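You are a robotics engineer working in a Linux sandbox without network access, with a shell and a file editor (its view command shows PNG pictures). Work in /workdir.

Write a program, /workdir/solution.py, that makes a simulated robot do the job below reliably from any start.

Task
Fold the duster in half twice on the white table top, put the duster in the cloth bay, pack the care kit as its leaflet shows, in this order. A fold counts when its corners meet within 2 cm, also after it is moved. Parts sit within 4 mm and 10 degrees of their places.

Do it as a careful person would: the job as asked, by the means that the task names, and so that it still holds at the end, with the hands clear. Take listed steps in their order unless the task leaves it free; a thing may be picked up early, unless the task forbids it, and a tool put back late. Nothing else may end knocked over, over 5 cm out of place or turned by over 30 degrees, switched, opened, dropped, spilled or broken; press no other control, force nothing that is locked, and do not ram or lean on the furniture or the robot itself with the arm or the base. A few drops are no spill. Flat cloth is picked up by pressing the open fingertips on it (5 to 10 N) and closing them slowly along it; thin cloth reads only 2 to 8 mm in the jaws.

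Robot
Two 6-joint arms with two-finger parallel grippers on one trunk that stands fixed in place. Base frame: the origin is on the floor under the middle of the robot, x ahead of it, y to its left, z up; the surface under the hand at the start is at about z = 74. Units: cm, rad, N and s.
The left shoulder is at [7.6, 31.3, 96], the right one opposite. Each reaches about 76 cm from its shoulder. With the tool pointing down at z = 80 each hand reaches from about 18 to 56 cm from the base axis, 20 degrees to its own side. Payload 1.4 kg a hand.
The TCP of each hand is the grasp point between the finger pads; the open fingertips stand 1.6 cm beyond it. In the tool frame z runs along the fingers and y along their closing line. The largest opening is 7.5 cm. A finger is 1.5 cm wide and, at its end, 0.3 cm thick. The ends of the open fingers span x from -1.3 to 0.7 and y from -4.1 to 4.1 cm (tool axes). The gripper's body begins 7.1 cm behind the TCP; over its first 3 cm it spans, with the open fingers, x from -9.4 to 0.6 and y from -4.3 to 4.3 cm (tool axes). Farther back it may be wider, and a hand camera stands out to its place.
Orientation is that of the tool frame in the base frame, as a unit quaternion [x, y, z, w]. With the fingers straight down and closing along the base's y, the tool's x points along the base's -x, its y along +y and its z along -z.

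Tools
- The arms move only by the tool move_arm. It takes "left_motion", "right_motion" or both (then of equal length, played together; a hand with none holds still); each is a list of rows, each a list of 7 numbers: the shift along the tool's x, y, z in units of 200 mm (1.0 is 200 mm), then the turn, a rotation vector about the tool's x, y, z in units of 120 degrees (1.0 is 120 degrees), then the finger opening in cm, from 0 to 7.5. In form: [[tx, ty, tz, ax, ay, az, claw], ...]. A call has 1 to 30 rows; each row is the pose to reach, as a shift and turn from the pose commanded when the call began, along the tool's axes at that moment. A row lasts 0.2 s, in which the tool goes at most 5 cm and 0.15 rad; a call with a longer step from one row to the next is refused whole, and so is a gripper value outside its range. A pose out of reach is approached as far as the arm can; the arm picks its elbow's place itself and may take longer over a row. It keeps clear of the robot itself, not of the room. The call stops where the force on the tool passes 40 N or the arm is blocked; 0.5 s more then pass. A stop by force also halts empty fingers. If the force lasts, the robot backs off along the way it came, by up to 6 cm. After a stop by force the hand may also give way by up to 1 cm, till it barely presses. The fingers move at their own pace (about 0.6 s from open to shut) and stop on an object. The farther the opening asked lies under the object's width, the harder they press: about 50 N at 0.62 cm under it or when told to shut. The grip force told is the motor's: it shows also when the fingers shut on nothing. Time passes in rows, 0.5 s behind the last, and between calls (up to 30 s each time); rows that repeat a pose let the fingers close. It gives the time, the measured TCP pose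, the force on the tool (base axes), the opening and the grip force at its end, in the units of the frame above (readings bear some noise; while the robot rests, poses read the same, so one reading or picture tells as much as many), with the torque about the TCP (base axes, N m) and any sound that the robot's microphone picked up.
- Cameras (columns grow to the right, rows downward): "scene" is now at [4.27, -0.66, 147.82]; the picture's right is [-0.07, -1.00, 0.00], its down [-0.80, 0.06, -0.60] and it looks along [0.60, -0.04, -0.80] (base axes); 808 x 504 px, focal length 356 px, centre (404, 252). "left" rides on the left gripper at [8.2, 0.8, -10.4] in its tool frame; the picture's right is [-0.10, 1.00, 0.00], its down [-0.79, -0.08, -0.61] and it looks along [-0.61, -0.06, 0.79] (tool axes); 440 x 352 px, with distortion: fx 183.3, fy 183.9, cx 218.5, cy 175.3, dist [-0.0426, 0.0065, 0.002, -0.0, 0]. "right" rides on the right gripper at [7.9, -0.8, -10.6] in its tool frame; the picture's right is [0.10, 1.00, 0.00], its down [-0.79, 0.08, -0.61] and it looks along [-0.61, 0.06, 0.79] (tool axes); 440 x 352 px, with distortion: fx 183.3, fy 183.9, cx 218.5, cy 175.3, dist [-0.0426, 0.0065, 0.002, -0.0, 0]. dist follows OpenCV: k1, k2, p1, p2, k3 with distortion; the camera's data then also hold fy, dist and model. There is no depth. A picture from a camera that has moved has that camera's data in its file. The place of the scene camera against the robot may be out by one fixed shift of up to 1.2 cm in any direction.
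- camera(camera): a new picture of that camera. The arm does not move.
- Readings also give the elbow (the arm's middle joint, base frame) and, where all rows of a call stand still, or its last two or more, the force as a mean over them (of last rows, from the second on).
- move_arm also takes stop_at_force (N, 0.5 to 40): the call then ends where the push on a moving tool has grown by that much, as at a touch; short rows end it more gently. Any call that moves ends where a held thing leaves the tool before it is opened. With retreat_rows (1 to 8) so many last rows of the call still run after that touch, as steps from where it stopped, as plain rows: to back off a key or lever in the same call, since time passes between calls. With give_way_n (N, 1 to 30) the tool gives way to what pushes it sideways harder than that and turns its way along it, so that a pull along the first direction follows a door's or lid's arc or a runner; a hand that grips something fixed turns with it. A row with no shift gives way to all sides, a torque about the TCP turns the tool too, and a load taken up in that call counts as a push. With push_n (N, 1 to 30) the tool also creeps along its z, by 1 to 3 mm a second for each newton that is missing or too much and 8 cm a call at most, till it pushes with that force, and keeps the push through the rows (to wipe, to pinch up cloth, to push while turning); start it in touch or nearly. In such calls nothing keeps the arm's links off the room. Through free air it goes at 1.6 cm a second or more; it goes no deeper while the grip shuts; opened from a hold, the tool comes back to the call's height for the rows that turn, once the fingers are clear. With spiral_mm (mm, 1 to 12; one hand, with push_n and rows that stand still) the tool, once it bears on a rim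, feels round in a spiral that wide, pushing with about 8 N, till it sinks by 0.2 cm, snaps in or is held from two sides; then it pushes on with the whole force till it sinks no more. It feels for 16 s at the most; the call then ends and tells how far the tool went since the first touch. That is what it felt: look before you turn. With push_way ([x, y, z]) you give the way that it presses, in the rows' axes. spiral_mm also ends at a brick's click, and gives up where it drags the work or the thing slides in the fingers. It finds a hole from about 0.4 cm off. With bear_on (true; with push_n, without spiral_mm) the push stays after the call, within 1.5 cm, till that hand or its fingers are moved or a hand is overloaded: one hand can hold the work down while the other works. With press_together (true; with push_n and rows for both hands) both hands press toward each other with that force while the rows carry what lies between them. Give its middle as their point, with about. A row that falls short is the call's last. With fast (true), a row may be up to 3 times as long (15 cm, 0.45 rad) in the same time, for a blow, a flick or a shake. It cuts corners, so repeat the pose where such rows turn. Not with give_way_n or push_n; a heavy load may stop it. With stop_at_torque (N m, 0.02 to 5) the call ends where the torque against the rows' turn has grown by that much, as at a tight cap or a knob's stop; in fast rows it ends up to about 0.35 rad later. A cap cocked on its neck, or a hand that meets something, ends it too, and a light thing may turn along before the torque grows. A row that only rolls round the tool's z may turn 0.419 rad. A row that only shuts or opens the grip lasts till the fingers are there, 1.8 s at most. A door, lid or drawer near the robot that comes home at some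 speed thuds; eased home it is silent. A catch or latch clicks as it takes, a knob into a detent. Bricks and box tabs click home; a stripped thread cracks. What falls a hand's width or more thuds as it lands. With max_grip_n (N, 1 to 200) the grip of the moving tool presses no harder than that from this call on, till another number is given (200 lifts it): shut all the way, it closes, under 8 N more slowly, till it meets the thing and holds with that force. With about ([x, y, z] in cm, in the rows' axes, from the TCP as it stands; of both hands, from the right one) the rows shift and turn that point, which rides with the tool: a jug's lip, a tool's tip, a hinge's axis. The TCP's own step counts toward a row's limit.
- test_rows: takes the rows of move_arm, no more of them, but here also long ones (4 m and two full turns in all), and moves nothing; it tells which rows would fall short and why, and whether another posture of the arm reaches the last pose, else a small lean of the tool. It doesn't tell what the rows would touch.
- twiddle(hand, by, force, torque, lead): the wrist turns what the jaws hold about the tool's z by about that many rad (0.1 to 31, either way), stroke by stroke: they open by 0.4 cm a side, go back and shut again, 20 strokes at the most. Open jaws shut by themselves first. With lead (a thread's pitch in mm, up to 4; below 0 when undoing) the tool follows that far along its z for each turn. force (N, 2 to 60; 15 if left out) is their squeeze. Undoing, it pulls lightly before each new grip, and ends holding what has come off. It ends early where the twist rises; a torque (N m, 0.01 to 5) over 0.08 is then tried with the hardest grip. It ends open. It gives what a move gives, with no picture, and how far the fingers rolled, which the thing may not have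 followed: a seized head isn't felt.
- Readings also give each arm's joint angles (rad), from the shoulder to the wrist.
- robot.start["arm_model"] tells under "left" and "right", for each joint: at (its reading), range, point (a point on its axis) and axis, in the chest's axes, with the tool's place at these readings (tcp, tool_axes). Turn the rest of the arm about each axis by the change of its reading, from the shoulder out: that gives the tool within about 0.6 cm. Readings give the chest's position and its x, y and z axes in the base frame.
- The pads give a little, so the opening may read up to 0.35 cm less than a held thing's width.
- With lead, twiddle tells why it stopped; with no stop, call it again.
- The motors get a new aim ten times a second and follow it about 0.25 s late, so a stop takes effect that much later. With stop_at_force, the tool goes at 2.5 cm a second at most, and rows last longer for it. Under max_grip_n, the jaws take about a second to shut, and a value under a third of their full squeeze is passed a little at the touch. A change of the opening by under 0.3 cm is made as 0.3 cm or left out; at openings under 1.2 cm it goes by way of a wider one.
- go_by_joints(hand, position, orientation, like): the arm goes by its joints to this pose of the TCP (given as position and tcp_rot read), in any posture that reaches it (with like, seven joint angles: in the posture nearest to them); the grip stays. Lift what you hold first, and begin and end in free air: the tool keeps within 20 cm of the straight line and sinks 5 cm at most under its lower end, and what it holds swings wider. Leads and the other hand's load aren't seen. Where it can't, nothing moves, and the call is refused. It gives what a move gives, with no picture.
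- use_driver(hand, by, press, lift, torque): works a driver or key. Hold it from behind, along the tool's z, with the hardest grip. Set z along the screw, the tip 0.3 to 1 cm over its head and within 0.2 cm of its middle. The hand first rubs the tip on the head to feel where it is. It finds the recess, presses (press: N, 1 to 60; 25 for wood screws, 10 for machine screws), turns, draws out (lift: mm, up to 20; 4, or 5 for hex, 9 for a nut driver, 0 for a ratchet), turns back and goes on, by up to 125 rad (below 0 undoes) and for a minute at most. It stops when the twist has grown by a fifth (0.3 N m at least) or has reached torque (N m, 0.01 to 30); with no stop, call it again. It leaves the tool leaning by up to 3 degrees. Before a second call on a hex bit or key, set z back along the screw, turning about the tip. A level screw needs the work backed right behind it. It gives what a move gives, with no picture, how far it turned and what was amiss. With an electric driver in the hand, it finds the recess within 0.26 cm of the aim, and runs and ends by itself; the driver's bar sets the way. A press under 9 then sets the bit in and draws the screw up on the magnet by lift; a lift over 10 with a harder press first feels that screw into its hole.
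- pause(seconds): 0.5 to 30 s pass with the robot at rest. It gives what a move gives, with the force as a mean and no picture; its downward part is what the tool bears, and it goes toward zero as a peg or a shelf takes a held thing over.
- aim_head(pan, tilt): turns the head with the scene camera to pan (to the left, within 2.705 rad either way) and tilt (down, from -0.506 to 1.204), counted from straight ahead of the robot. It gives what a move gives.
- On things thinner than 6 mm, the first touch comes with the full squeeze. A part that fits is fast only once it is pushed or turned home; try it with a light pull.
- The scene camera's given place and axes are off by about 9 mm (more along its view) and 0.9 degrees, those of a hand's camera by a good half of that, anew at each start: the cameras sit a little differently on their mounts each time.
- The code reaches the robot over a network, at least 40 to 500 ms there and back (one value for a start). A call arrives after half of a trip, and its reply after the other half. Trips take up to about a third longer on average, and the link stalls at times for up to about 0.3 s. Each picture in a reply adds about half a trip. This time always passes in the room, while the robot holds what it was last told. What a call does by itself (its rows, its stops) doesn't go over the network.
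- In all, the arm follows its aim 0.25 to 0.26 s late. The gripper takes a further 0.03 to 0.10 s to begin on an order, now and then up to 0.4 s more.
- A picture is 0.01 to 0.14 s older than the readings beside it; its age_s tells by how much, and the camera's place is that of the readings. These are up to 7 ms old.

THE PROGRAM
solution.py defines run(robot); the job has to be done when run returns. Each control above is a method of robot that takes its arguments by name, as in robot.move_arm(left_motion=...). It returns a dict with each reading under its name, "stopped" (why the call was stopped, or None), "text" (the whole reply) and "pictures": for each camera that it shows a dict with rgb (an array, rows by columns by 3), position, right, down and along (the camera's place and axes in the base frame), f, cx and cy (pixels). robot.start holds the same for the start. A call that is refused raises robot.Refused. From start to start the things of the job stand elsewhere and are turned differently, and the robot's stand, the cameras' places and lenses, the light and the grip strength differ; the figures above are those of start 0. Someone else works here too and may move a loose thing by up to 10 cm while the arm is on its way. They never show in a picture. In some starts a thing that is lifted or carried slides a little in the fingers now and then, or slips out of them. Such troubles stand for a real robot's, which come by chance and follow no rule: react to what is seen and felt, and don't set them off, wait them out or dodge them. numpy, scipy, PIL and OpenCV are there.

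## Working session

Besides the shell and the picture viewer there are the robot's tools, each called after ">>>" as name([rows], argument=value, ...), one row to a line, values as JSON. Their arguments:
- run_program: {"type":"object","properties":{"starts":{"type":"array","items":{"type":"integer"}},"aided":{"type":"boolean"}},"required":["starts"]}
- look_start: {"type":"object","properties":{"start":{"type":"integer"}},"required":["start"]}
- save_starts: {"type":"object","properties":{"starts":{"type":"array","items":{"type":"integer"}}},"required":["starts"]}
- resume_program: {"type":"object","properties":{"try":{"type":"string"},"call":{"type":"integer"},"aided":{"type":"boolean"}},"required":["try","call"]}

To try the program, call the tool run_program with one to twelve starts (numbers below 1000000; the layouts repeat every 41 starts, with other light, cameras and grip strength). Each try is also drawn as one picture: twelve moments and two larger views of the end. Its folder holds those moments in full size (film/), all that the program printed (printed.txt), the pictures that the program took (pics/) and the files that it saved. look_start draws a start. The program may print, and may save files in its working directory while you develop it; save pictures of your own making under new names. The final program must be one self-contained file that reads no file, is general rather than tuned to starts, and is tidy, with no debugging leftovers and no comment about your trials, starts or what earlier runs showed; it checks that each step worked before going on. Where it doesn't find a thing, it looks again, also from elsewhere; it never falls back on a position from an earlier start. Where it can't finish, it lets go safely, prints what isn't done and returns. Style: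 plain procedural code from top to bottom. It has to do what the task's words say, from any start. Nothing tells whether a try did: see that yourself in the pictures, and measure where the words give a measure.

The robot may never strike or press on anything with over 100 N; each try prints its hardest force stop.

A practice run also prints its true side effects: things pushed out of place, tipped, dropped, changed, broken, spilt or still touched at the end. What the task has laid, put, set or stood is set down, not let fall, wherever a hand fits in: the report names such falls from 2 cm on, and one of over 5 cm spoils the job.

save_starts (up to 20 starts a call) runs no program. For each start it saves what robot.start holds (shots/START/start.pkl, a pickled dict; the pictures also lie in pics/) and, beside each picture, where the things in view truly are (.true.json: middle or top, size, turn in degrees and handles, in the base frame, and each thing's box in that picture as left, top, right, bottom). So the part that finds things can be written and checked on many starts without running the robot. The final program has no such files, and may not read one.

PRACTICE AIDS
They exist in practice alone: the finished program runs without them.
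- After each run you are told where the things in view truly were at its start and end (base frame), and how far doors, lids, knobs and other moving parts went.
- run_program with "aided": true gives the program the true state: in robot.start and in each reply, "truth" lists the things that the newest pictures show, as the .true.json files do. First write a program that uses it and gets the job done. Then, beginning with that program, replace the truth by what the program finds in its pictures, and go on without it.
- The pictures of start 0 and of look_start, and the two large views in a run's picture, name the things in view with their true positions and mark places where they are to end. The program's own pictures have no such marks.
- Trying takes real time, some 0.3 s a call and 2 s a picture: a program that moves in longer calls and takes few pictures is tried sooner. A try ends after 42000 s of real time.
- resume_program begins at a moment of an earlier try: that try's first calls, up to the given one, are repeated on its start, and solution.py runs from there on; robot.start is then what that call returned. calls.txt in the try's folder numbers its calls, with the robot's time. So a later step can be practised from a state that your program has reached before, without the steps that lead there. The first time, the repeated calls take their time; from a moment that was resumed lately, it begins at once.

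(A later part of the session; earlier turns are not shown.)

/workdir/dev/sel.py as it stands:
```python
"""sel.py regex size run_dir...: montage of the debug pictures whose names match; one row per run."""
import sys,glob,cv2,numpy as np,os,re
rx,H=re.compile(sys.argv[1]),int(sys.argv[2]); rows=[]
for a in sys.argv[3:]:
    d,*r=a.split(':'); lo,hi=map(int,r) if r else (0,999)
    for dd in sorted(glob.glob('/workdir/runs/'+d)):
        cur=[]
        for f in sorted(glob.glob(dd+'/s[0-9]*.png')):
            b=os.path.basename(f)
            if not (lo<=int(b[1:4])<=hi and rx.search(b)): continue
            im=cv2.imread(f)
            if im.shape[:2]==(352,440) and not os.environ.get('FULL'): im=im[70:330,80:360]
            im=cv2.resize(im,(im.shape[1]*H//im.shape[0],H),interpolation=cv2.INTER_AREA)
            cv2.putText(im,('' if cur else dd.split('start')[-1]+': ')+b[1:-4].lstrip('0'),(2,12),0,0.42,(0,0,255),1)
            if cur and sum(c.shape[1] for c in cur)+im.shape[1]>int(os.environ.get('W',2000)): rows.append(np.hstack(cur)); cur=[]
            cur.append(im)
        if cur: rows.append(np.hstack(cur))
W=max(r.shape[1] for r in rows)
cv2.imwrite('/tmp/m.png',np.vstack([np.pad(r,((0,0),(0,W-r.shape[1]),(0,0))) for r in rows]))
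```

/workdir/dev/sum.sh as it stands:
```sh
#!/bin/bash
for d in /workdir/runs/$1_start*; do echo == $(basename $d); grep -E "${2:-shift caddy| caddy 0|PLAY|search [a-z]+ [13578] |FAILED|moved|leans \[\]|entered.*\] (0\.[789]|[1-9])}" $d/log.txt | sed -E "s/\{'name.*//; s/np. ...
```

>>> run_program(starts=[0,1,2,3,4,5,6,7,8,9,10,12], aided=true)

```text
start 0: the program ran to its end; ended at 792 s after 503 calls; force stops 0; side effects: none; picture: runs/073_start0/film.png
truly, at the start (base frame, cm): duster middle [44.5, -1.4, 76.1], its own corners [[39.5, -3.5, 74.1], [48.4, -9.6, 74.1], [40.3, -5.3, 78.1], [39.2, 10.0, 74.1]], 23% lying open; white table top top [56.0, -2.0, 74.0], turned -90.0 degrees; cloth bay top [49.5, -34.5, 74.4], turned -90.0 degrees; worktop oil bottle middle [46.2, 33.6, 79.6], turned 90.0 degrees; green beeswax tin middle [58.2, 34.9, 76.3], turned -35.0 degrees; touch up pot middle [26.5, 37.8, 76.9], turned 155.0 degrees; cork block middle [39.4, 33.2, 77.7], turned 136.0 degrees; brown filler stick middle [29.1, 11.7, 77.0], turned -33.0 degrees; white filler stick middle [59.6, 14.7, 77.0], turned 73.0 degrees; black filler stick middle [40.8, 16.8, 77.0], turned -26.0 degrees; yellow filler stick middle [50.0, 24.0, 77.0], turned 122.0 degrees; care kit caddy middle [43.1, -34.5, 75.7], turned -90.0 degrees; folded shorts middle [41.0, 78.8, 76.4], turned -89.0 degrees; folded shorts middle [40.4, 78.0, 74.8], turned -91.0 degrees
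truly, at the end (base frame, cm): duster middle [39.7, 3.7, 74.6], its own corners [[39.8, 11.0, 74.1], [40.3, 10.5, 74.1], [43.5, 10.2, 78.4], [42.9, 8.0, 74.3]], 25% lying open; white table top top [56.0, -2.0, 74.0], turned -90.0 degrees; cloth bay top [49.5, -34.5, 74.4], turned -90.0 degrees; worktop oil bottle middle [46.2, 33.6, 79.6], turned 90.0 degrees; green beeswax tin middle [58.2, 34.9, 76.3], turned -35.0 degrees; touch up pot middle [26.5, 37.8, 76.9], turned 155.0 degrees; cork block middle [39.4, 33.2, 77.7], turned 136.0 degrees; brown filler stick middle [33.9, 42.5, 77.0], turned 26.0 degrees; white filler stick middle [35.4, 50.5, 77.0], turned 125.0 degrees; black filler stick middle [41.7, 44.7, 77.0], turned 23.0 degrees; yellow filler stick middle [27.5, 48.6, 77.0], turned 131.0 degrees; care kit caddy middle [43.1, -34.5, 75.7], turned -90.0 degrees; folded shorts middle [41.0, 78.8, 76.4], turned -89.0 degrees; folded shorts middle [40.4, 78.0, 74.8], turned -91.0 degrees

start 1: the program ran to its end; ended at 805 s after 511 calls; force stops 0; side effects: none; picture: runs/073_start1/film.png
truly, at the start (base frame, cm): duster middle [46.8, -9.9, 76.3], its own corners [[42.0, -10.0, 74.1], [47.0, -18.9, 74.1], [41.4, -12.8, 78.1], [45.3, 1.7, 74.1]], 20% lying open; white table top top [56.0, -7.0, 74.0], turned -90.0 degrees; cloth bay top [49.5, -39.5, 74.4], turned -90.0 degrees; worktop oil bottle middle [41.2, 33.7, 79.6], turned 100.0 degrees; green beeswax tin middle [39.8, 13.2, 76.3], turned 169.0 degrees; touch up pot middle [34.1, 33.1, 76.9], turned 22.0 degrees; cork block middle [67.2, 37.2, 77.7], turned -61.0 degrees; brown filler stick middle [35.2, 22.5, 77.0], turned 163.0 degrees; white filler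 stick middle [25.9, 11.2, 77.0], turned 16.0 degrees; black filler stick middle [52.5, 30.4, 77.0], turned 38.0 degrees; yellow filler stick middle [59.9, 8.6, 77.0], turned -160.0 degrees; care kit caddy middle [43.1, -39.5, 75.7], turned -90.0 degrees
truly, at the end (base frame, cm): duster middle [42.7, -9.0, 74.6], its own corners [[46.0, 10.3, 76.0], [46.1, -17.3, 74.3], [26.0, -20.0, 75.7], [47.3, -18.1, 74.3]], 41% lying open; white table top top [56.0, -7.0, 74.0], turned -90.0 degrees; cloth bay top [49.5, -39.5, 74.4], turned -90.0 degrees; touch up pot middle [34.1, 33.1, 76.9], turned 22.0 degrees; cork block middle [67.2, 37.2, 77.7], turned -61.0 degrees; brown filler stick middle [35.2, 22.5, 77.0], turned 163.0 degrees; care kit caddy middle [43.1, -39.5, 75.7], turned -90.0 degrees; care kit leaflet middle [77.6, -28.9, 87.3], turned -93.0 degrees

start 2: the program ran to its end; ended at 728 s after 505 calls; force stops 0; side effects: none; picture: runs/073_start2/film.png
truly, at the start (base frame, cm): duster middle [44.5, -6.2, 76.3], its own corners [[39.2, -7.3, 74.1], [45.0, -16.7, 75.5], [38.6, -6.6, 78.0], [44.6, 5.8, 74.6]], 22% lying open; white table top top [61.0, -7.0, 74.0], turned -90.0 degrees; cloth bay top [54.5, -39.5, 74.4], turned -90.0 degrees; worktop oil bottle middle [54.6, 32.1, 79.6], turned -110.0 degrees; green beeswax tin middle [65.1, 9.5, 76.3], turned -67.0 degrees; touch up pot middle [45.0, 12.3, 76.9], turned 78.0 degrees; cork block middle [34.2, 31.3, 77.7], turned -7.0 degrees; brown filler stick middle [34.9, 21.3, 77.0], turned -69.0 degrees; white filler stick middle [70.2, 33.0, 77.0], turned -44.0 degrees; black filler stick middle [35.5, 37.4, 77.0], turned -117.0 degrees; yellow filler stick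 middle [71.4, 21.4, 77.0], turned -151.0 degrees; care kit caddy middle [48.1, -39.5, 75.7], turned -90.0 degrees; folded shorts middle [46.0, 73.8, 76.4], turned -89.0 degrees; folded shorts middle [45.4, 72.9, 74.8], turned -91.0 degrees
truly, at the end (base frame, cm): duster middle [43.8, -4.9, 74.7], its own corners [[47.4, 12.3, 74.6], [35.6, -13.4, 74.1], [40.6, -17.2, 74.1], [48.0, 9.8, 74.5]], 35% lying open; white table top top [61.0, -7.0, 74.0], turned -90.0 degrees; cloth bay top [54.5, -39.5, 74.4], turned -90.0 degrees; worktop oil bottle middle [54.6, 32.1, 79.6], turned -110.0 degrees; green beeswax tin middle [43.3, 23.0, 76.3], turned -58.0 degrees; touch up pot middle [45.0, 34.6, 76.9], turned 109.0 degrees; cork block middle [34.2, 31.3, 77.7], turned -7.0 degrees; brown filler stick middle [34.9, 21.3, 77.0], turned -69.0 degrees; white filler stick middle [70.2, 33.0, 77.0], turned -44.0 degrees; black filler stick middle [35.5, 37.4, 77.0], turned -117.0 degrees; yellow filler stick middle [71.4, 21.4, 77.0], turned -151.0 degrees; care kit caddy middle [48.1, -39.5, 75.7], turned -90.0 degrees; care kit leaflet middle [80.2, -30.7, 87.3], turned -99.0 degrees

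start 3: the program ran to its end; ended at 797 s after 559 calls; force stops 0; side effects: none; picture: runs/073_start3/film.png
truly, at the start (base frame, cm): duster middle [41.4, -12.6, 76.3], its own corners [[35.3, -12.5, 74.1], [38.0, -22.5, 74.1], [36.0, -12.8, 78.3], [43.4, -1.0, 74.1]], 23% lying open; white table top top [51.0, -12.0, 74.0], turned -90.0 degrees; cloth bay top [44.5, -44.5, 74.4], turned -90.0 degrees; worktop oil bottle middle [43.5, 22.1, 79.6], turned 58.0 degrees; green beeswax tin middle [58.4, 14.6, 76.3], turned -46.0 degrees; touch up pot middle [21.3, 33.6, 76.9], turned 46.0 degrees; cork block middle [27.5, 25.6, 77.7], turned -114.0 degrees; brown filler stick middle [71.5, 26.5, 77.0], turned 82.0 degrees; white filler stick middle [46.7, 13.8, 77.0], turned -99.0 degrees; black filler stick middle [62.8, 26.2, 77.0], turned 148.0 degrees; yellow filler stick middle [29.0, 3.0, 77.0], turned -102.0 degrees; folded shorts middle [36.0, 68.8, 76.4], turned -89.0 degrees; folded shorts middle [35.4, 67.9, 74.8], turned -91.0 degrees; care kit caddy middle [38.1, -44.5, 75.7], turned -90.0 degrees
truly, at the end (base frame, cm): duster middle [38.9, -7.2, 75.0], its own corners [[40.5, -4.2, 75.2], [39.2, -8.0, 74.3], [41.9, 8.8, 75.3], [25.8, -1.2, 76.2]], 43% lying open; white table top top [51.0, -12.0, 74.0], turned -90.0 degrees; cloth bay top [44.5, -44.5, 74.4], turned -90.0 degrees; worktop oil bottle middle [34.7, 34.3, 79.6], turned 78.0 degrees; green beeswax tin middle [45.9, 22.0, 76.3], turned -40.0 degrees; touch up pot middle [21.3, 33.6, 76.9], turned 46.0 degrees; cork block middle [27.5, 25.6, 77.7], turned -114.0 degrees; brown filler stick middle [71.5, 26.5, 77.0], turned 82.0 degrees; yellow filler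 stick middle [36.7, 24.3, 77.0], turned -100.0 degrees; care kit caddy middle [38.1, -44.5, 75.7], turned -90.0 degrees; care kit leaflet middle [71.0, -40.4, 87.3], turned -97.0 degrees

start 4: the program ran to its end; ended at 897 s after 563 calls; force stops 0; side effects: none; picture: runs/073_start4/film.png
truly, at the start (base frame, cm): duster middle [40.5, -19.1, 76.1], its own corners [[37.0, -22.6, 74.1], [45.7, -28.6, 74.9], [37.5, -24.2, 78.6], [35.1, -7.2, 74.1]], 21% lying open; white table top top [51.0, -17.0, 74.0], turned -90.0 degrees; cloth bay top [44.5, -49.5, 74.4], turned -90.0 degrees; worktop oil bottle middle [32.6, -2.7, 79.6], turned 57.0 degrees; green beeswax tin middle [22.9, -3.2, 76.3], turned 127.0 degrees; touch up pot middle [28.3, 30.3, 76.9], turned 30.0 degrees; cork block middle [47.9, 3.0, 77.7], turned -7.0 degrees; brown filler stick middle [61.2, 21.8, 77.0], turned 145.0 degrees; white filler stick middle [22.6, 9.9, 77.0], turned 152.0 degrees; black filler stick middle [50.2, 10.1, 77.0], turned 86.0 degrees; yellow filler stick middle [38.6, 20.3, 77.0], turned -48.0 degrees; folded shorts middle [36.0, 63.8, 76.4], turned -89.0 degrees; folded shorts middle [35.4, 62.9, 74.8], turned -91.0 degrees; care kit caddy middle [38.1, -49.5, 75.7], turned -90.0 degrees; level middle [56.5, 70.0, 75.8], turned -84.0 degrees
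truly, at the end (base frame, cm): duster middle [42.6, -4.0, 74.8], its own corners [[45.4, -21.6, 74.3], [26.8, -10.0, 74.8], [38.0, 11.6, 74.4], [46.4, 6.6, 75.0]], 55% lying open; white table top top [51.0, -17.0, 74.0], turned -90.0 degrees; green beeswax tin middle [46.9, 29.3, 76.3], turned 171.0 degrees; touch up pot middle [28.3, 30.3, 76.9], turned 30.0 degrees; brown filler stick middle [61.2, 21.8, 77.0], turned 145.0 degrees; white filler stick middle [37.1, 27.2, 77.0], turned 175.0 degrees; black filler stick middle [28.9, 21.5, 77.0], turned 70.0 degrees; yellow filler stick middle [38.6, 20.3, 77.0], turned -48.0 degrees; care kit leaflet middle [67.3, -46.7, 87.3], turned -90.0 degrees; care kit caddy middle [38.1, -49.5, 75.7], turned -90.0 degrees

start 5: the program ran to its end; ended at 764 s after 488 calls; force stops 0; side effects: none; picture: runs/073_start5/film.png
truly, at the start (base frame, cm): duster middle [45.0, -14.4, 76.0], its own corners [[39.8, -17.1, 74.1], [48.6, -24.8, 74.1], [41.0, -18.5, 78.3], [42.2, -1.1, 74.1]], 21% lying open; white table top top [56.0, -12.0, 74.0], turned -90.0 degrees; cloth bay top [49.5, -44.5, 74.4], turned -90.0 degrees; worktop oil bottle middle [34.1, 28.6, 79.6], turned 174.0 degrees; green beeswax tin middle [67.2, 16.9, 76.3], turned 47.0 degrees; touch up pot middle [44.4, 13.7, 76.9], turned -108.0 degrees; cork block middle [65.6, 33.7, 77.7], turned 153.0 degrees; brown filler stick middle [40.1, 34.7, 77.0], turned 42.0 degrees; white filler stick middle [31.9, 22.8, 77.0], turned -10.0 degrees; black filler stick middle [41.8, 21.8, 77.0], turned 137.0 degrees; yellow filler stick middle [38.3, 16.8, 77.0], turned 135.0 degrees; folded shorts middle [41.0, 68.8, 76.4], turned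 -89.0 degrees; folded shorts middle [40.4, 67.9, 74.8], turned -91.0 degrees; care kit caddy middle [43.1, -44.5, 75.7], turned -90.0 degrees
truly, at the end (base frame, cm): duster middle [40.3, -4.8, 75.3], its own corners [[36.2, 6.9, 74.1], [34.2, -18.1, 74.8], [36.2, 1.7, 75.4], [36.9, 7.1, 75.5]], 27% lying open; white table top top [56.0, -12.0, 74.0], turned -90.0 degrees; cloth bay top [49.5, -44.5, 74.4], turned -90.0 degrees; worktop oil bottle middle [34.1, 28.6, 79.6], turned 174.0 degrees; green beeswax tin middle [67.2, 16.9, 76.3], turned 47.0 degrees; touch up pot middle [47.5, 28.2, 76.9], turned -87.0 degrees; cork block middle [65.6, 33.7, 77.7], turned 153.0 degrees; white filler stick middle [31.9, 22.8, 77.0], turned -10.0 degrees; black filler stick middle [41.8, 21.8, 77.0], turned 137.0 degrees; care kit caddy middle [43.1, -44.5, 75.7], turned -90.0 degrees; care kit leaflet middle [77.2, -34.1, 87.3], turned -85.0 degrees

start 6: the program ran to its end; ended at 829 s after 561 calls; force stops 0; side effects: none; picture: runs/073_start6/film.png
truly, at the start (base frame, cm): duster middle [36.2, -2.5, 76.1], its own corners [[32.0, -5.7, 74.1], [41.3, -10.2, 74.1], [33.0, -6.4, 75.9], [27.2, 6.9, 74.1]], 21% lying open; white table top top [51.0, -2.0, 74.0], turned -90.0 degrees; cloth bay top [44.5, -34.5, 74.4], turned -90.0 degrees; worktop oil bottle middle [48.4, 45.8, 79.6], turned 71.0 degrees; green beeswax tin middle [41.7, 27.5, 76.3], turned -25.0 degrees; touch up pot middle [54.2, 21.0, 76.9], turned -137.0 degrees; cork block middle [34.0, 44.9, 77.7], turned 142.0 degrees; brown filler stick middle [37.4, 35.9, 77.0], turned 140.0 degrees; white filler stick middle [55.0, 37.2, 77.0], turned -130.0 degrees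; black filler stick middle [25.4, 14.3, 77.0], turned 154.0 degrees; yellow filler stick middle [33.2, 14.3, 77.0], turned 72.0 degrees; care kit caddy middle [38.1, -34.5, 75.7], turned -90.0 degrees
truly, at the end (base frame, cm): duster middle [41.7, -3.7, 74.5], its own corners [[48.4, -6.4, 74.1], [31.2, -18.3, 74.5], [26.8, 8.7, 74.1], [47.0, 10.5, 74.2]], 72% lying open; white table top top [51.0, -2.0, 74.0], turned -90.0 degrees; green beeswax tin middle [41.7, 27.5, 76.3], turned -25.0 degrees; cork block middle [34.0, 44.9, 77.7], turned 142.0 degrees; yellow filler stick middle [30.5, 30.3, 77.0], turned 92.0 degrees; care kit caddy middle [39.3, -34.5, 75.7], turned -90.0 degrees; care kit leaflet middle [71.5, -31.3, 87.3], turned -85.0 degrees

start 7: the program ran to its end; ended at 884 s after 738 calls; force stops 0; side effects: none; picture: runs/073_start7/film.png
truly, at the start (base frame, cm): duster middle [38.2, -7.2, 76.0], its own corners [[35.4, -12.6, 74.1], [43.7, -16.1, 74.1], [33.9, -11.5, 77.5], [33.6, 4.1, 74.1]], 21% lying open; white table top top [46.0, -7.0, 74.0], turned -90.0 degrees; cloth bay top [39.5, -39.5, 74.4], turned -90.0 degrees; worktop oil bottle middle [22.2, 23.3, 79.6], turned 63.0 degrees; green beeswax tin middle [23.9, 35.4, 76.3], turned 66.0 degrees; touch up pot middle [40.4, 30.3, 76.9], turned -177.0 degrees; cork block middle [49.1, 24.3, 77.7], turned 154.0 degrees; brown filler stick middle [41.5, 24.4, 77.0], turned 149.0 degrees; white filler stick middle [53.2, 8.3, 77.0], turned -5.0 degrees; black filler stick middle [36.1, 15.5, 77.0], turned 90.0 degrees; yellow filler stick middle [22.9, 12.4, 77.0], turned -117.0 degrees; care kit caddy middle [33.1, -39.5, 75.7], turned -90.0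 degrees; care kit leaflet middle [66.0, -35.8, 87.3], turned -98.0 degrees
truly, at the end (base frame, cm): duster middle [38.7, -2.8, 75.0], its own corners [[38.4, 11.2, 74.7], [28.1, -7.8, 74.1], [43.3, -18.2, 74.1], [41.1, 10.2, 74.2]], 36% lying open; white table top top [46.0, -7.0, 74.0], turned -90.0 degrees; cloth bay top [42.6, -47.9, 74.4], turned -93.0 degrees; worktop oil bottle middle [36.0, 39.0, 79.6], turned 126.0 degrees; green beeswax tin middle [23.9, 35.4, 76.3], turned 66.0 degrees; touch up pot middle [40.4, 30.3, 76.9], turned -177.0 degrees; cork block middle [49.1, 24.3, 77.7], turned 154.0 degrees; brown filler stick middle [41.5, 24.4, 77.0], turned 149.0 degrees; white filler stick middle [47.7, 35.1, 77.0], turned 8.0 degrees; yellow filler stick middle [32.1, 27.0, 77.0], turned -95.0 degrees; care kit leaflet middle [66.0, -35.8, 87.3], turned -98.0 degrees; care kit caddy middle [36.3, -47.5, 75.7], turned -93.0 degrees

start 8: the program ran to its end; ended at 804 s after 555 calls; force stops 0; side effects: none; picture: runs/073_start8/film.png
truly, at the start (base frame, cm): duster middle [49.2, -6.9, 76.0], its own corners [[43.6, -7.7, 74.1], [49.0, -16.7, 74.1], [43.5, -7.3, 77.0], [49.8, 6.1, 76.7]], 24% lying open; white table top top [61.0, -12.0, 74.0], turned -90.0 degrees; cloth bay top [54.5, -44.5, 74.4], turned -90.0 degrees; worktop oil bottle middle [38.6, 16.2, 79.6], turned -123.0 degrees; green beeswax tin middle [58.3, 25.1, 76.3], turned 49.0 degrees; touch up pot middle [33.4, 23.2, 76.9], turned -145.0 degrees; cork block middle [40.4, 6.5, 77.7], turned -30.0 degrees; brown filler stick middle [63.8, 35.4, 77.0], turned 155.0 degrees; white filler stick middle [55.9, 15.3, 77.0], turned -65.0 degrees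; black filler stick middle [48.6, 5.5, 77.0], turned 94.0 degrees; yellow filler stick middle [29.7, 16.7, 77.0], turned -40.0 degrees; care kit caddy middle [48.1, -44.5, 75.7], turned -90.0 degrees; folded shorts middle [46.0, 68.8, 76.4], turned -89.0 degrees; folded shorts middle [45.4, 67.9, 74.8], turned -91.0 degrees
truly, at the end (base frame, cm): duster middle [46.2, -6.6, 74.5], its own corners [[55.8, -16.4, 76.1], [62.3, -7.2, 75.5], [37.2, 7.4, 74.8], [36.6, 4.9, 74.3]], 50% lying open; white table top top [61.0, -12.0, 74.0], turned -90.0 degrees; cloth bay top [54.5, -44.5, 74.4], turned -90.0 degrees; worktop oil bottle middle [38.6, 32.9, 79.6], turned -94.0 degrees; green beeswax tin middle [58.3, 25.1, 76.3], turned 49.0 degrees; touch up pot middle [33.4, 23.2, 76.9], turned -145.0 degrees; cork block middle [46.4, 24.8, 77.7], turned -8.0 degrees; brown filler stick middle [63.8, 35.4, 77.0], turned 155.0 degrees; white filler stick middle [48.4, 32.8, 77.0], turned -86.0 degrees; black filler stick middle [44.6, 41.1, 77.0], turned 106.0 degrees; yellow filler stick middle [32.6, 41.0, 77.0], turned 22.0 degrees; care kit caddy middle [48.1, -44.5, 75.7], turned -90.0 degrees; care kit leaflet middle [81.6, -46.5, 87.3], turned -82.0 degrees

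start 9: the program ran to its end; ended at 893 s after 570 calls; force stops 0; side effects: none; picture: runs/073_start9/film.png
truly, at the start (base frame, cm): duster middle [46.4, -18.3, 76.2], its own corners [[41.6, -18.1, 74.1], [44.7, -27.9, 74.1], [39.1, -16.8, 77.1], [54.7, -7.0, 74.1]], 21% lying open; white table top top [51.0, -17.0, 74.0], turned -90.0 degrees; cloth bay top [44.5, -49.5, 74.4], turned -90.0 degrees; worktop oil bottle middle [61.0, 15.2, 79.6], turned 125.0 degrees; green beeswax tin middle [61.8, 27.5, 76.3], turned -39.0 degrees; touch up pot middle [48.6, 19.8, 76.9], turned 40.0 degrees; cork block middle [43.2, 5.3, 77.7], turned 29.0 degrees; brown filler stick middle [38.8, 16.2, 77.0], turned -14.0 degrees; white filler stick middle [54.3, 7.5, 77.0], turned 112.0 degrees; black filler stick middle [33.5, 22.1, 77.0], turned -97.0 degrees; yellow filler stick middle [37.0, -0.3, 77.0], turned 32.0 degrees; folded shorts middle [36.0, 63.8, 76.4], turned -89.0 degrees; folded shorts middle [35.4, 62.9, 74.8], turned -91.0 degrees; care kit caddy middle [38.1, -49.5, 75.7], turned -90.0 degrees; level middle [56.5, 70.0, 75.8], turned -84.0 degrees
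truly, at the end (base frame, cm): duster middle [40.6, -12.3, 74.7], its own corners [[37.9, -29.8, 74.5], [39.4, -17.9, 77.5], [44.4, 3.8, 74.7], [29.0, -6.1, 75.7]], 60% lying open; white table top top [51.0, -17.0, 74.0], turned -90.0 degrees; touch up pot middle [48.6, 19.8, 76.9], turned 40.0 degrees; brown filler stick middle [42.9, 29.3, 77.0], turned -1.0 degrees; white filler stick middle [40.5, 21.2, 77.0], turned 166.0 degrees; black filler stick middle [33.5, 22.1, 77.0], turned -97.0 degrees; yellow filler stick middle [28.8, 27.2, 77.0], turned 41.0 degrees; care kit caddy middle [38.1, -49.5, 75.7], turned -90.0 degrees; care kit leaflet middle [71.8, -51.1, 87.3], turned -92.0 degrees

start 10: the program ran to its end; ended at 1118 s after 701 calls; force stops 0; side effects: none; picture: runs/073_start10/film.png
truly, at the start (base frame, cm): duster middle [39.9, -7.0, 76.3], its own corners [[34.7, -8.7, 74.1], [41.4, -16.6, 75.3], [36.0, -10.6, 79.5], [35.4, 5.1, 74.1]], 21% lying open; white table top top [46.0, -7.0, 74.0], turned -90.0 degrees; cloth bay top [39.5, -39.5, 74.4], turned -90.0 degrees; worktop oil bottle middle [27.1, 5.6, 79.6], turned 21.0 degrees; green beeswax tin middle [48.8, 10.0, 76.3], turned -19.0 degrees; touch up pot middle [46.0, 39.6, 76.9], turned -38.0 degrees; cork block middle [46.6, 29.1, 77.7], turned -125.0 degrees; brown filler stick middle [41.7, 12.6, 77.0], turned -108.0 degrees; white filler stick middle [26.1, 14.0, 77.0], turned -1.0 degrees; black filler stick middle [27.5, 44.1, 77.0], turned 13.0 degrees; yellow filler stick middle [32.0, 14.4, 77.0], turned -100.0 degrees; care kit caddy middle [33.1, -39.5, 75.7], turned -90.0 degrees; care kit leaflet middle [65.0, -37.2, 87.3], turned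 -89.0 degrees
truly, at the end (base frame, cm): duster middle [37.8, -5.1, 75.2], its own corners [[38.4, -17.7, 74.3], [44.1, -14.5, 77.4], [27.3, 1.3, 74.1], [38.9, 4.9, 76.2]], 36% lying open; white table top top [46.0, -7.0, 74.0], turned -90.0 degrees; worktop oil bottle middle [31.7, 35.2, 79.6], turned 81.0 degrees; cork block middle [46.6, 29.1, 77.7], turned -125.0 degrees; brown filler stick middle [39.8, 33.1, 77.0], turned -84.0 degrees; white filler stick middle [31.8, 25.2, 77.0], turned -10.0 degrees; care kit leaflet middle [65.3, -37.3, 87.3], turned -90.0 degrees; care kit caddy middle [36.0, -47.0, 75.7], turned -93.0 degrees

start 12: the program ran to its end; ended at 876 s after 485 calls; force stops 0; side effects: none; picture: runs/073_start12/film.png
truly, at the start (base frame, cm): duster middle [42.4, -13.5, 76.0], its own corners [[37.6, -16.2, 74.3], [45.8, -22.8, 74.1], [36.9, -16.3, 74.4], [36.5, -2.3, 74.1]], 23% lying open; white table top top [51.0, -17.0, 74.0], turned -90.0 degrees; cloth bay top [44.5, -49.5, 74.4], turned -90.0 degrees; worktop oil bottle middle [61.1, 29.4, 79.6], turned -97.0 degrees; green beeswax tin middle [41.2, 16.0, 76.3], turned 34.0 degrees; touch up pot middle [28.5, 17.6, 76.9], turned 148.0 degrees; cork block middle [29.4, -2.3, 77.7], turned 172.0 degrees; brown filler stick middle [60.0, 19.8, 77.0], turned -166.0 degrees; white filler stick middle [21.5, 10.1, 77.0], turned -27.0 degrees; black filler stick middle [53.8, 19.3, 77.0], turned -145.0 degrees; yellow filler stick middle [27.7, 22.5, 77.0], turned 180.0 degrees; care kit caddy middle [38.1, -49.5, 75.7], turned -90.0 degrees; folded shorts middle [36.0, 63.8, 76.4], turned -89.0 degrees; folded shorts middle [35.4, 62.9, 74.8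], turned -91.0 degrees; care kit leaflet middle [69.9, -46.5, 87.3], turned -94.0 degrees
truly, at the end (base frame, cm): duster middle [38.4, -5.6, 74.7], its own corners [[25.0, -9.1, 74.1], [38.5, -20.4, 74.2], [31.5, 4.2, 74.1], [40.4, 10.0, 74.1]], 45% lying open; white table top top [51.0, -17.0, 74.0], turned -90.0 degrees; cloth bay top [44.5, -49.5, 74.4], turned -90.0 degrees; worktop oil bottle middle [61.1, 29.2, 79.6], turned -97.0 degrees; green beeswax tin middle [40.7, 24.1, 76.3], turned 46.0 degrees; touch up pot middle [40.4, 35.7, 76.9], turned -143.0 degrees; cork block middle [50.2, 33.7, 77.7], turned -85.0 degrees; brown filler stick middle [60.0, 19.8, 77.0], turned -166.0 degrees; white filler stick middle [33.1, 31.9, 77.0], turned 4.0 degrees; black filler stick middle [53.8, 19.3, 77.0], turned -145.0 degrees; yellow filler stick middle [27.7, 22.5, 77.0], turned 180.0 degrees; care kit caddy middle [38.1, -49.5, 75.7], turned -90.0 degrees; folded shorts middle [36.0, 63.8, 76.4], turned -89.0 degrees; folded shorts middle [35.4, 62.9, 74.8], turned -91.0 degrees
```

```bash
cd /workdir; for s in 0 1 2 3 4 5 6 7 8 9 10 12; do echo "== $s"; grep -E "EDGE|no edge|LOST|REJECTED|STRIP|RELEASED|SMOOTHED|PACKET|BAY|FAILED|is_s|PLAY" runs/073_start$s/log.txt | sed -E "s/array//g; s/\{'left.*//; s/  */ /g; s/no edge/n/; s/\(row.*//" | cut -c1-90 | tr '\n' '|' | cut -c1-1100; echo; done
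```

```text
== 0
 161.2 n 0 False| 246.7 n 1 False| 340.4 n 2 False| 417.0 EDGE 3 | 481.3 is_strip 15.598421096801758 31.26642417907715 0.8294687542926822| 481.3 REJECTED 1 [7.8, 26.0, 11.4, 29.0, 32.8, 24.3]| 481.3 n 0 False| 535.3 PLAY stopped in row 5 (right hand): the held thing left the tool; the commanded pos| 568.5 EDGE 1 None| 649.7 EDGE 2 | 726.7 is_strip 14.690194129943848 29.44699478149414 0.9393760055710862| 726.7 STRIP (0.4 -1.3 0.1) (-28.4 -1.6 3.5) (-28.2 -4.0 0.1) max 29.0| 771.5 LOST 0.23 0.31 ['second_fold']|

== 1
 147.2 n 0 False| 222.3 n 1 False| 309.0 n 2 False| 381.6 EDGE 3 | 443.7 is_strip 14.834014892578125 29.564470291137695 0.9610829354095892| 443.7 STRIP (0.7 0.5 0.2) (-28.8 0.5 0.7) (-28.8 0.2 0.1) max 29.5| 502.0 RELEASED (0.9 0.7 0.1) (0.7 0.6 1.6) (-0.4 -0.6 0.8) max 2.0| 517.0 SMOOTHED (0.7 0.9 0.2) (0.9 1.0 0.8) (-0.2 -0.2 1.0) max 1.6| 526.2 is_square 14.960134506225586 15.31157112121582 0.947186878273201| 538.4 PACKET (1.0 0.5 0.2) (1.1 0.6 0.8) (-0.3 -0.1 1.0) max 1.6| 592.3 is_square 15.415143966674805 15.41112995147705 0.867489170502245| 592.3 INBAY True False| 598.0 BAY (0.5 0.3 0.6) (0.6 0.6 0.9) (-0.4 0.7 1.0) max 1.0| 602.5 n 0 False| 643.8 n 1 False| 720.9 n 2 False| 750.4 PLAY stopped in row 12 (left hand): the held thing left the tool; the commanded pos|

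== 2
 88.0 n 0 False| 157.5 n 1 False| 228.8 n 2 None| 292.1 n 3 None| 371.0 n 4 None| 452.9 n 5 None| 515.3 EDGE 6 None| 585.7 EDGE 7 | 637.9 is_strip 15.36449909210205 31.198686599731445 0.9085237584945457| 637.9 REJECTED 1 [29.0, 4.4, 28.8, 2.4, 31.1, 26.6]| 637.9 n 0 False| 686.7 PLAY stopped in row 3 (right hand): the held thing left the tool; the commanded pos| 700.4 PLAY stopped in row 8 (right hand): the held thing left the tool; the commanded pos|

== 3
 144.7 n 0 False| 243.0 n 1 False| 312.6 n 2 False| 390.3 n 3 False| 482.1 n 4 None| 524.0 PLAY stopped in row 12 (right hand): the held thing left the tool; the commanded po| 555.2 EDGE 5 | 595.4 PLAY stopped in row 21 (left hand): the held thing left the tool; the commanded pos| 595.4 LOST 0.0 0.18 ['first_fold', 'double_over', 'carry_cloth']| 619.3 n 6 False| 698.0 n 7 False| 707.9 LOST 5.22 3.0 ['spread_more', 'take_at']| 717.6 n 9 False|

== 4
 191.9 n 0 False| 235.8 PLAY stopped in row 10 (right hand): the held thing left the tool; the commanded po| 272.6 n 1 False| 303.7 PLAY stopped in row 12 (left hand): the held thing left the tool; the commanded pos| 375.7 n 2 False| 425.4 PLAY stopped in row 5 (right hand): the held thing left the tool; the commanded pos| 462.4 n 3 False| 517.5 PLAY stopped in row 8 (right hand): the held thing left the tool; the commanded pos| 567.2 n 4 False| 644.1 n 5 False| 731.7 n 6 False| 818.0 n 7 False|

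== 5
 105.2 n 0 False| 216.8 n 1 False| 294.6 n 2 False| 368.4 EDGE 3 | 429.1 is_strip 14.571134567260742 29.97944450378418 0.9149771472536722| 429.1 STRIP (1.3 0.4 0.3) (-27.7 -0.3 0.2) (-28.7 -1.9 0.1) max 30.0| 483.8 RELEASED (1.3 0.8 0.4) (2.1 -1.8 0.4) (2.5 -4.1 0.7) max 5.1| 497.5 SMOOTHED (0.3 1.5 0.4) (2.8 0.2 0.4) (4.8 -1.1 0.6) max 5.2| 507.2 is_square 14.458106994628906 17.493087768554688 0.8756206338912842| 507.2 REJECTED 2 [1.5, 5.0, 2.4, 2.8, 5.2, 2.8]| 507.2 n 0 False| 559.1 PLAY stopped in row 5 (right hand): the held thing left the tool; the commanded pos| 561.9 PLAY stopped in row 6 (right hand): the held thing left the tool; the commanded pos| 599.4 n 1 False| 626.8 PLAY stopped in row 12 (left hand): the held thing left the tool; the commanded pos| 682.4 n 2 False|

== 6
 169.9 n 0 False| 224.2 PLAY None ['left hand out of reach, approached as far as the arm can: row 1 | 246.3 n 1 False| 300.9 PLAY None ['right hand out of reach, approached as far as the arm can: row 2 | 301.9 PLAY None ['right hand out of reach, approached as far as the arm can: row 1 | 325.8 n 2 False| 378.8 PLAY None ['left hand out of reach, approached as far as the arm can: row 2 | 405.4 n 3 False| 450.9 PLAY stopped in row 12 (right hand): the held thing left the tool; the commanded po| 458.3 PLAY None ['left hand out of reach, approached as far as the arm can: row 2 | 487.9 n 4 False| 568.4 n 5 None| 628.4 PLAY None ['left hand out of reach, approached as far as the arm can: row 1 | 629.3 PLAY None ['left hand out of reach, approached as far as the arm can: row 1 | 652.0 n 6 False| 750.8 n 7 False| 807.6 PLAY None ['right hand out of reach, approached as far as the arm can: row 1 |

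== 7
 195.3 n 0 False| 291.4 n 1 False| 362.6 EDGE 2 None| 433.8 EDGE 3 | 476.6 PLAY None ["left hand out of reach, approached as far as the arm can: row 18 | 477.4 PLAY None ["left hand out of reach, approached as far as the arm can: row 1 | 487.6 is_strip 16.21912384033203 30.06679344177246 0.8979400469382172| 487.6 REJECTED 1 [29.2, 3.8, 29.3, 2.3, 30.3, 28.6]| 487.6 n 0 False| 526.4 n 1 False| 642.6 n 2 False| 742.2 n 3 False| 816.3 n 4 False| 862.0 PLAY stopped in row 9 (right hand): the held thing left the tool; the commanded pos|

== 8
 147.4 n 0 False| 239.4 n 1 False| 321.6 n 2 False| 383.1 EDGE 3 | 447.6 PLAY None ["left hand out of reach, approached as far as the arm can: row 8 | 454.3 is_strip 14.726497650146484 30.804290771484375 0.9400396323343171| 454.3 REJECTED 1 [3.8, 29.1, 1.6, 28.0, 26.9, 30.2]| 454.3 n 0 False| 518.1 EDGE 1 None| 608.7 n 2 None| 679.4 EDGE 3 None| 747.0 EDGE 4 |

== 9
 194.1 n 0 False| 227.1 PLAY None ["left hand out of reach, approached as far as the arm can: row 15 | 243.6 n 1 False| 294.7 PLAY stopped in row 6 (left hand): the held thing left the tool; the commanded pose| 294.7 LOST 0.0 0.22 ['spread_more', 'lay_out', 'lift_between', 'carry_cloth']| 320.3 n 3 False| 390.7 n 4 False| 479.6 n 5 False| 533.4 PLAY stopped in row 12 (right hand): the held thing left the tool; the commanded po| 563.6 n 6 False| 649.0 n 7 False| 741.2 n 8 False| 816.9 n 9 False|

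== 10
 360.8 PLAY stopped in row 6 (left hand): the held thing left the tool; the commanded pose| 420.6 n 0 False| 521.0 n 1 False| 629.2 EDGE 2 | 708.0 PLAY None ["left hand out of reach, approached as far as the arm can: row 18 | 709.2 PLAY None ["left hand out of reach, approached as far as the arm can: row 1 | 724.2 is_strip 14.311491012573242 30.649446487426758 0.9124401821397398| 724.2 REJECTED 1 [10.2, 29.5, 12.1, 27.3, 31.1, 29.8]| 724.2 n 0 False| 773.2 n 1 False| 815.6 LOST 0.2 5.2 ['spread_more', 'take_at']| 838.2 n 3 False| 936.4 n 4 False| 966.1 PLAY stopped in row 7 (left hand): the held thing left the tool; the commanded pose|1033.0 n 5 False|

== 12
 215.8 n 0 False| 301.9 n 1 False| 426.1 n 2 False| 543.6 n 3 False| 580.1 PLAY stopped in row 12 (left hand): the held thing left the tool; the commanded pos| 650.0 n 4 False| 751.7 n 5 False| 852.3 LOST 0.2 0.0 ['spread_more', 'take_at']|
```

```bash
cd /workdir; W=2000 python3 dev/sel.py 'Tloop' 130 073_start0 073_start1 073_start2 073_start3 073_start4 073_start5 073_start6 073_start7 073_start8 073_start9 073_start10 073_start12
```

```text
(no output)
```

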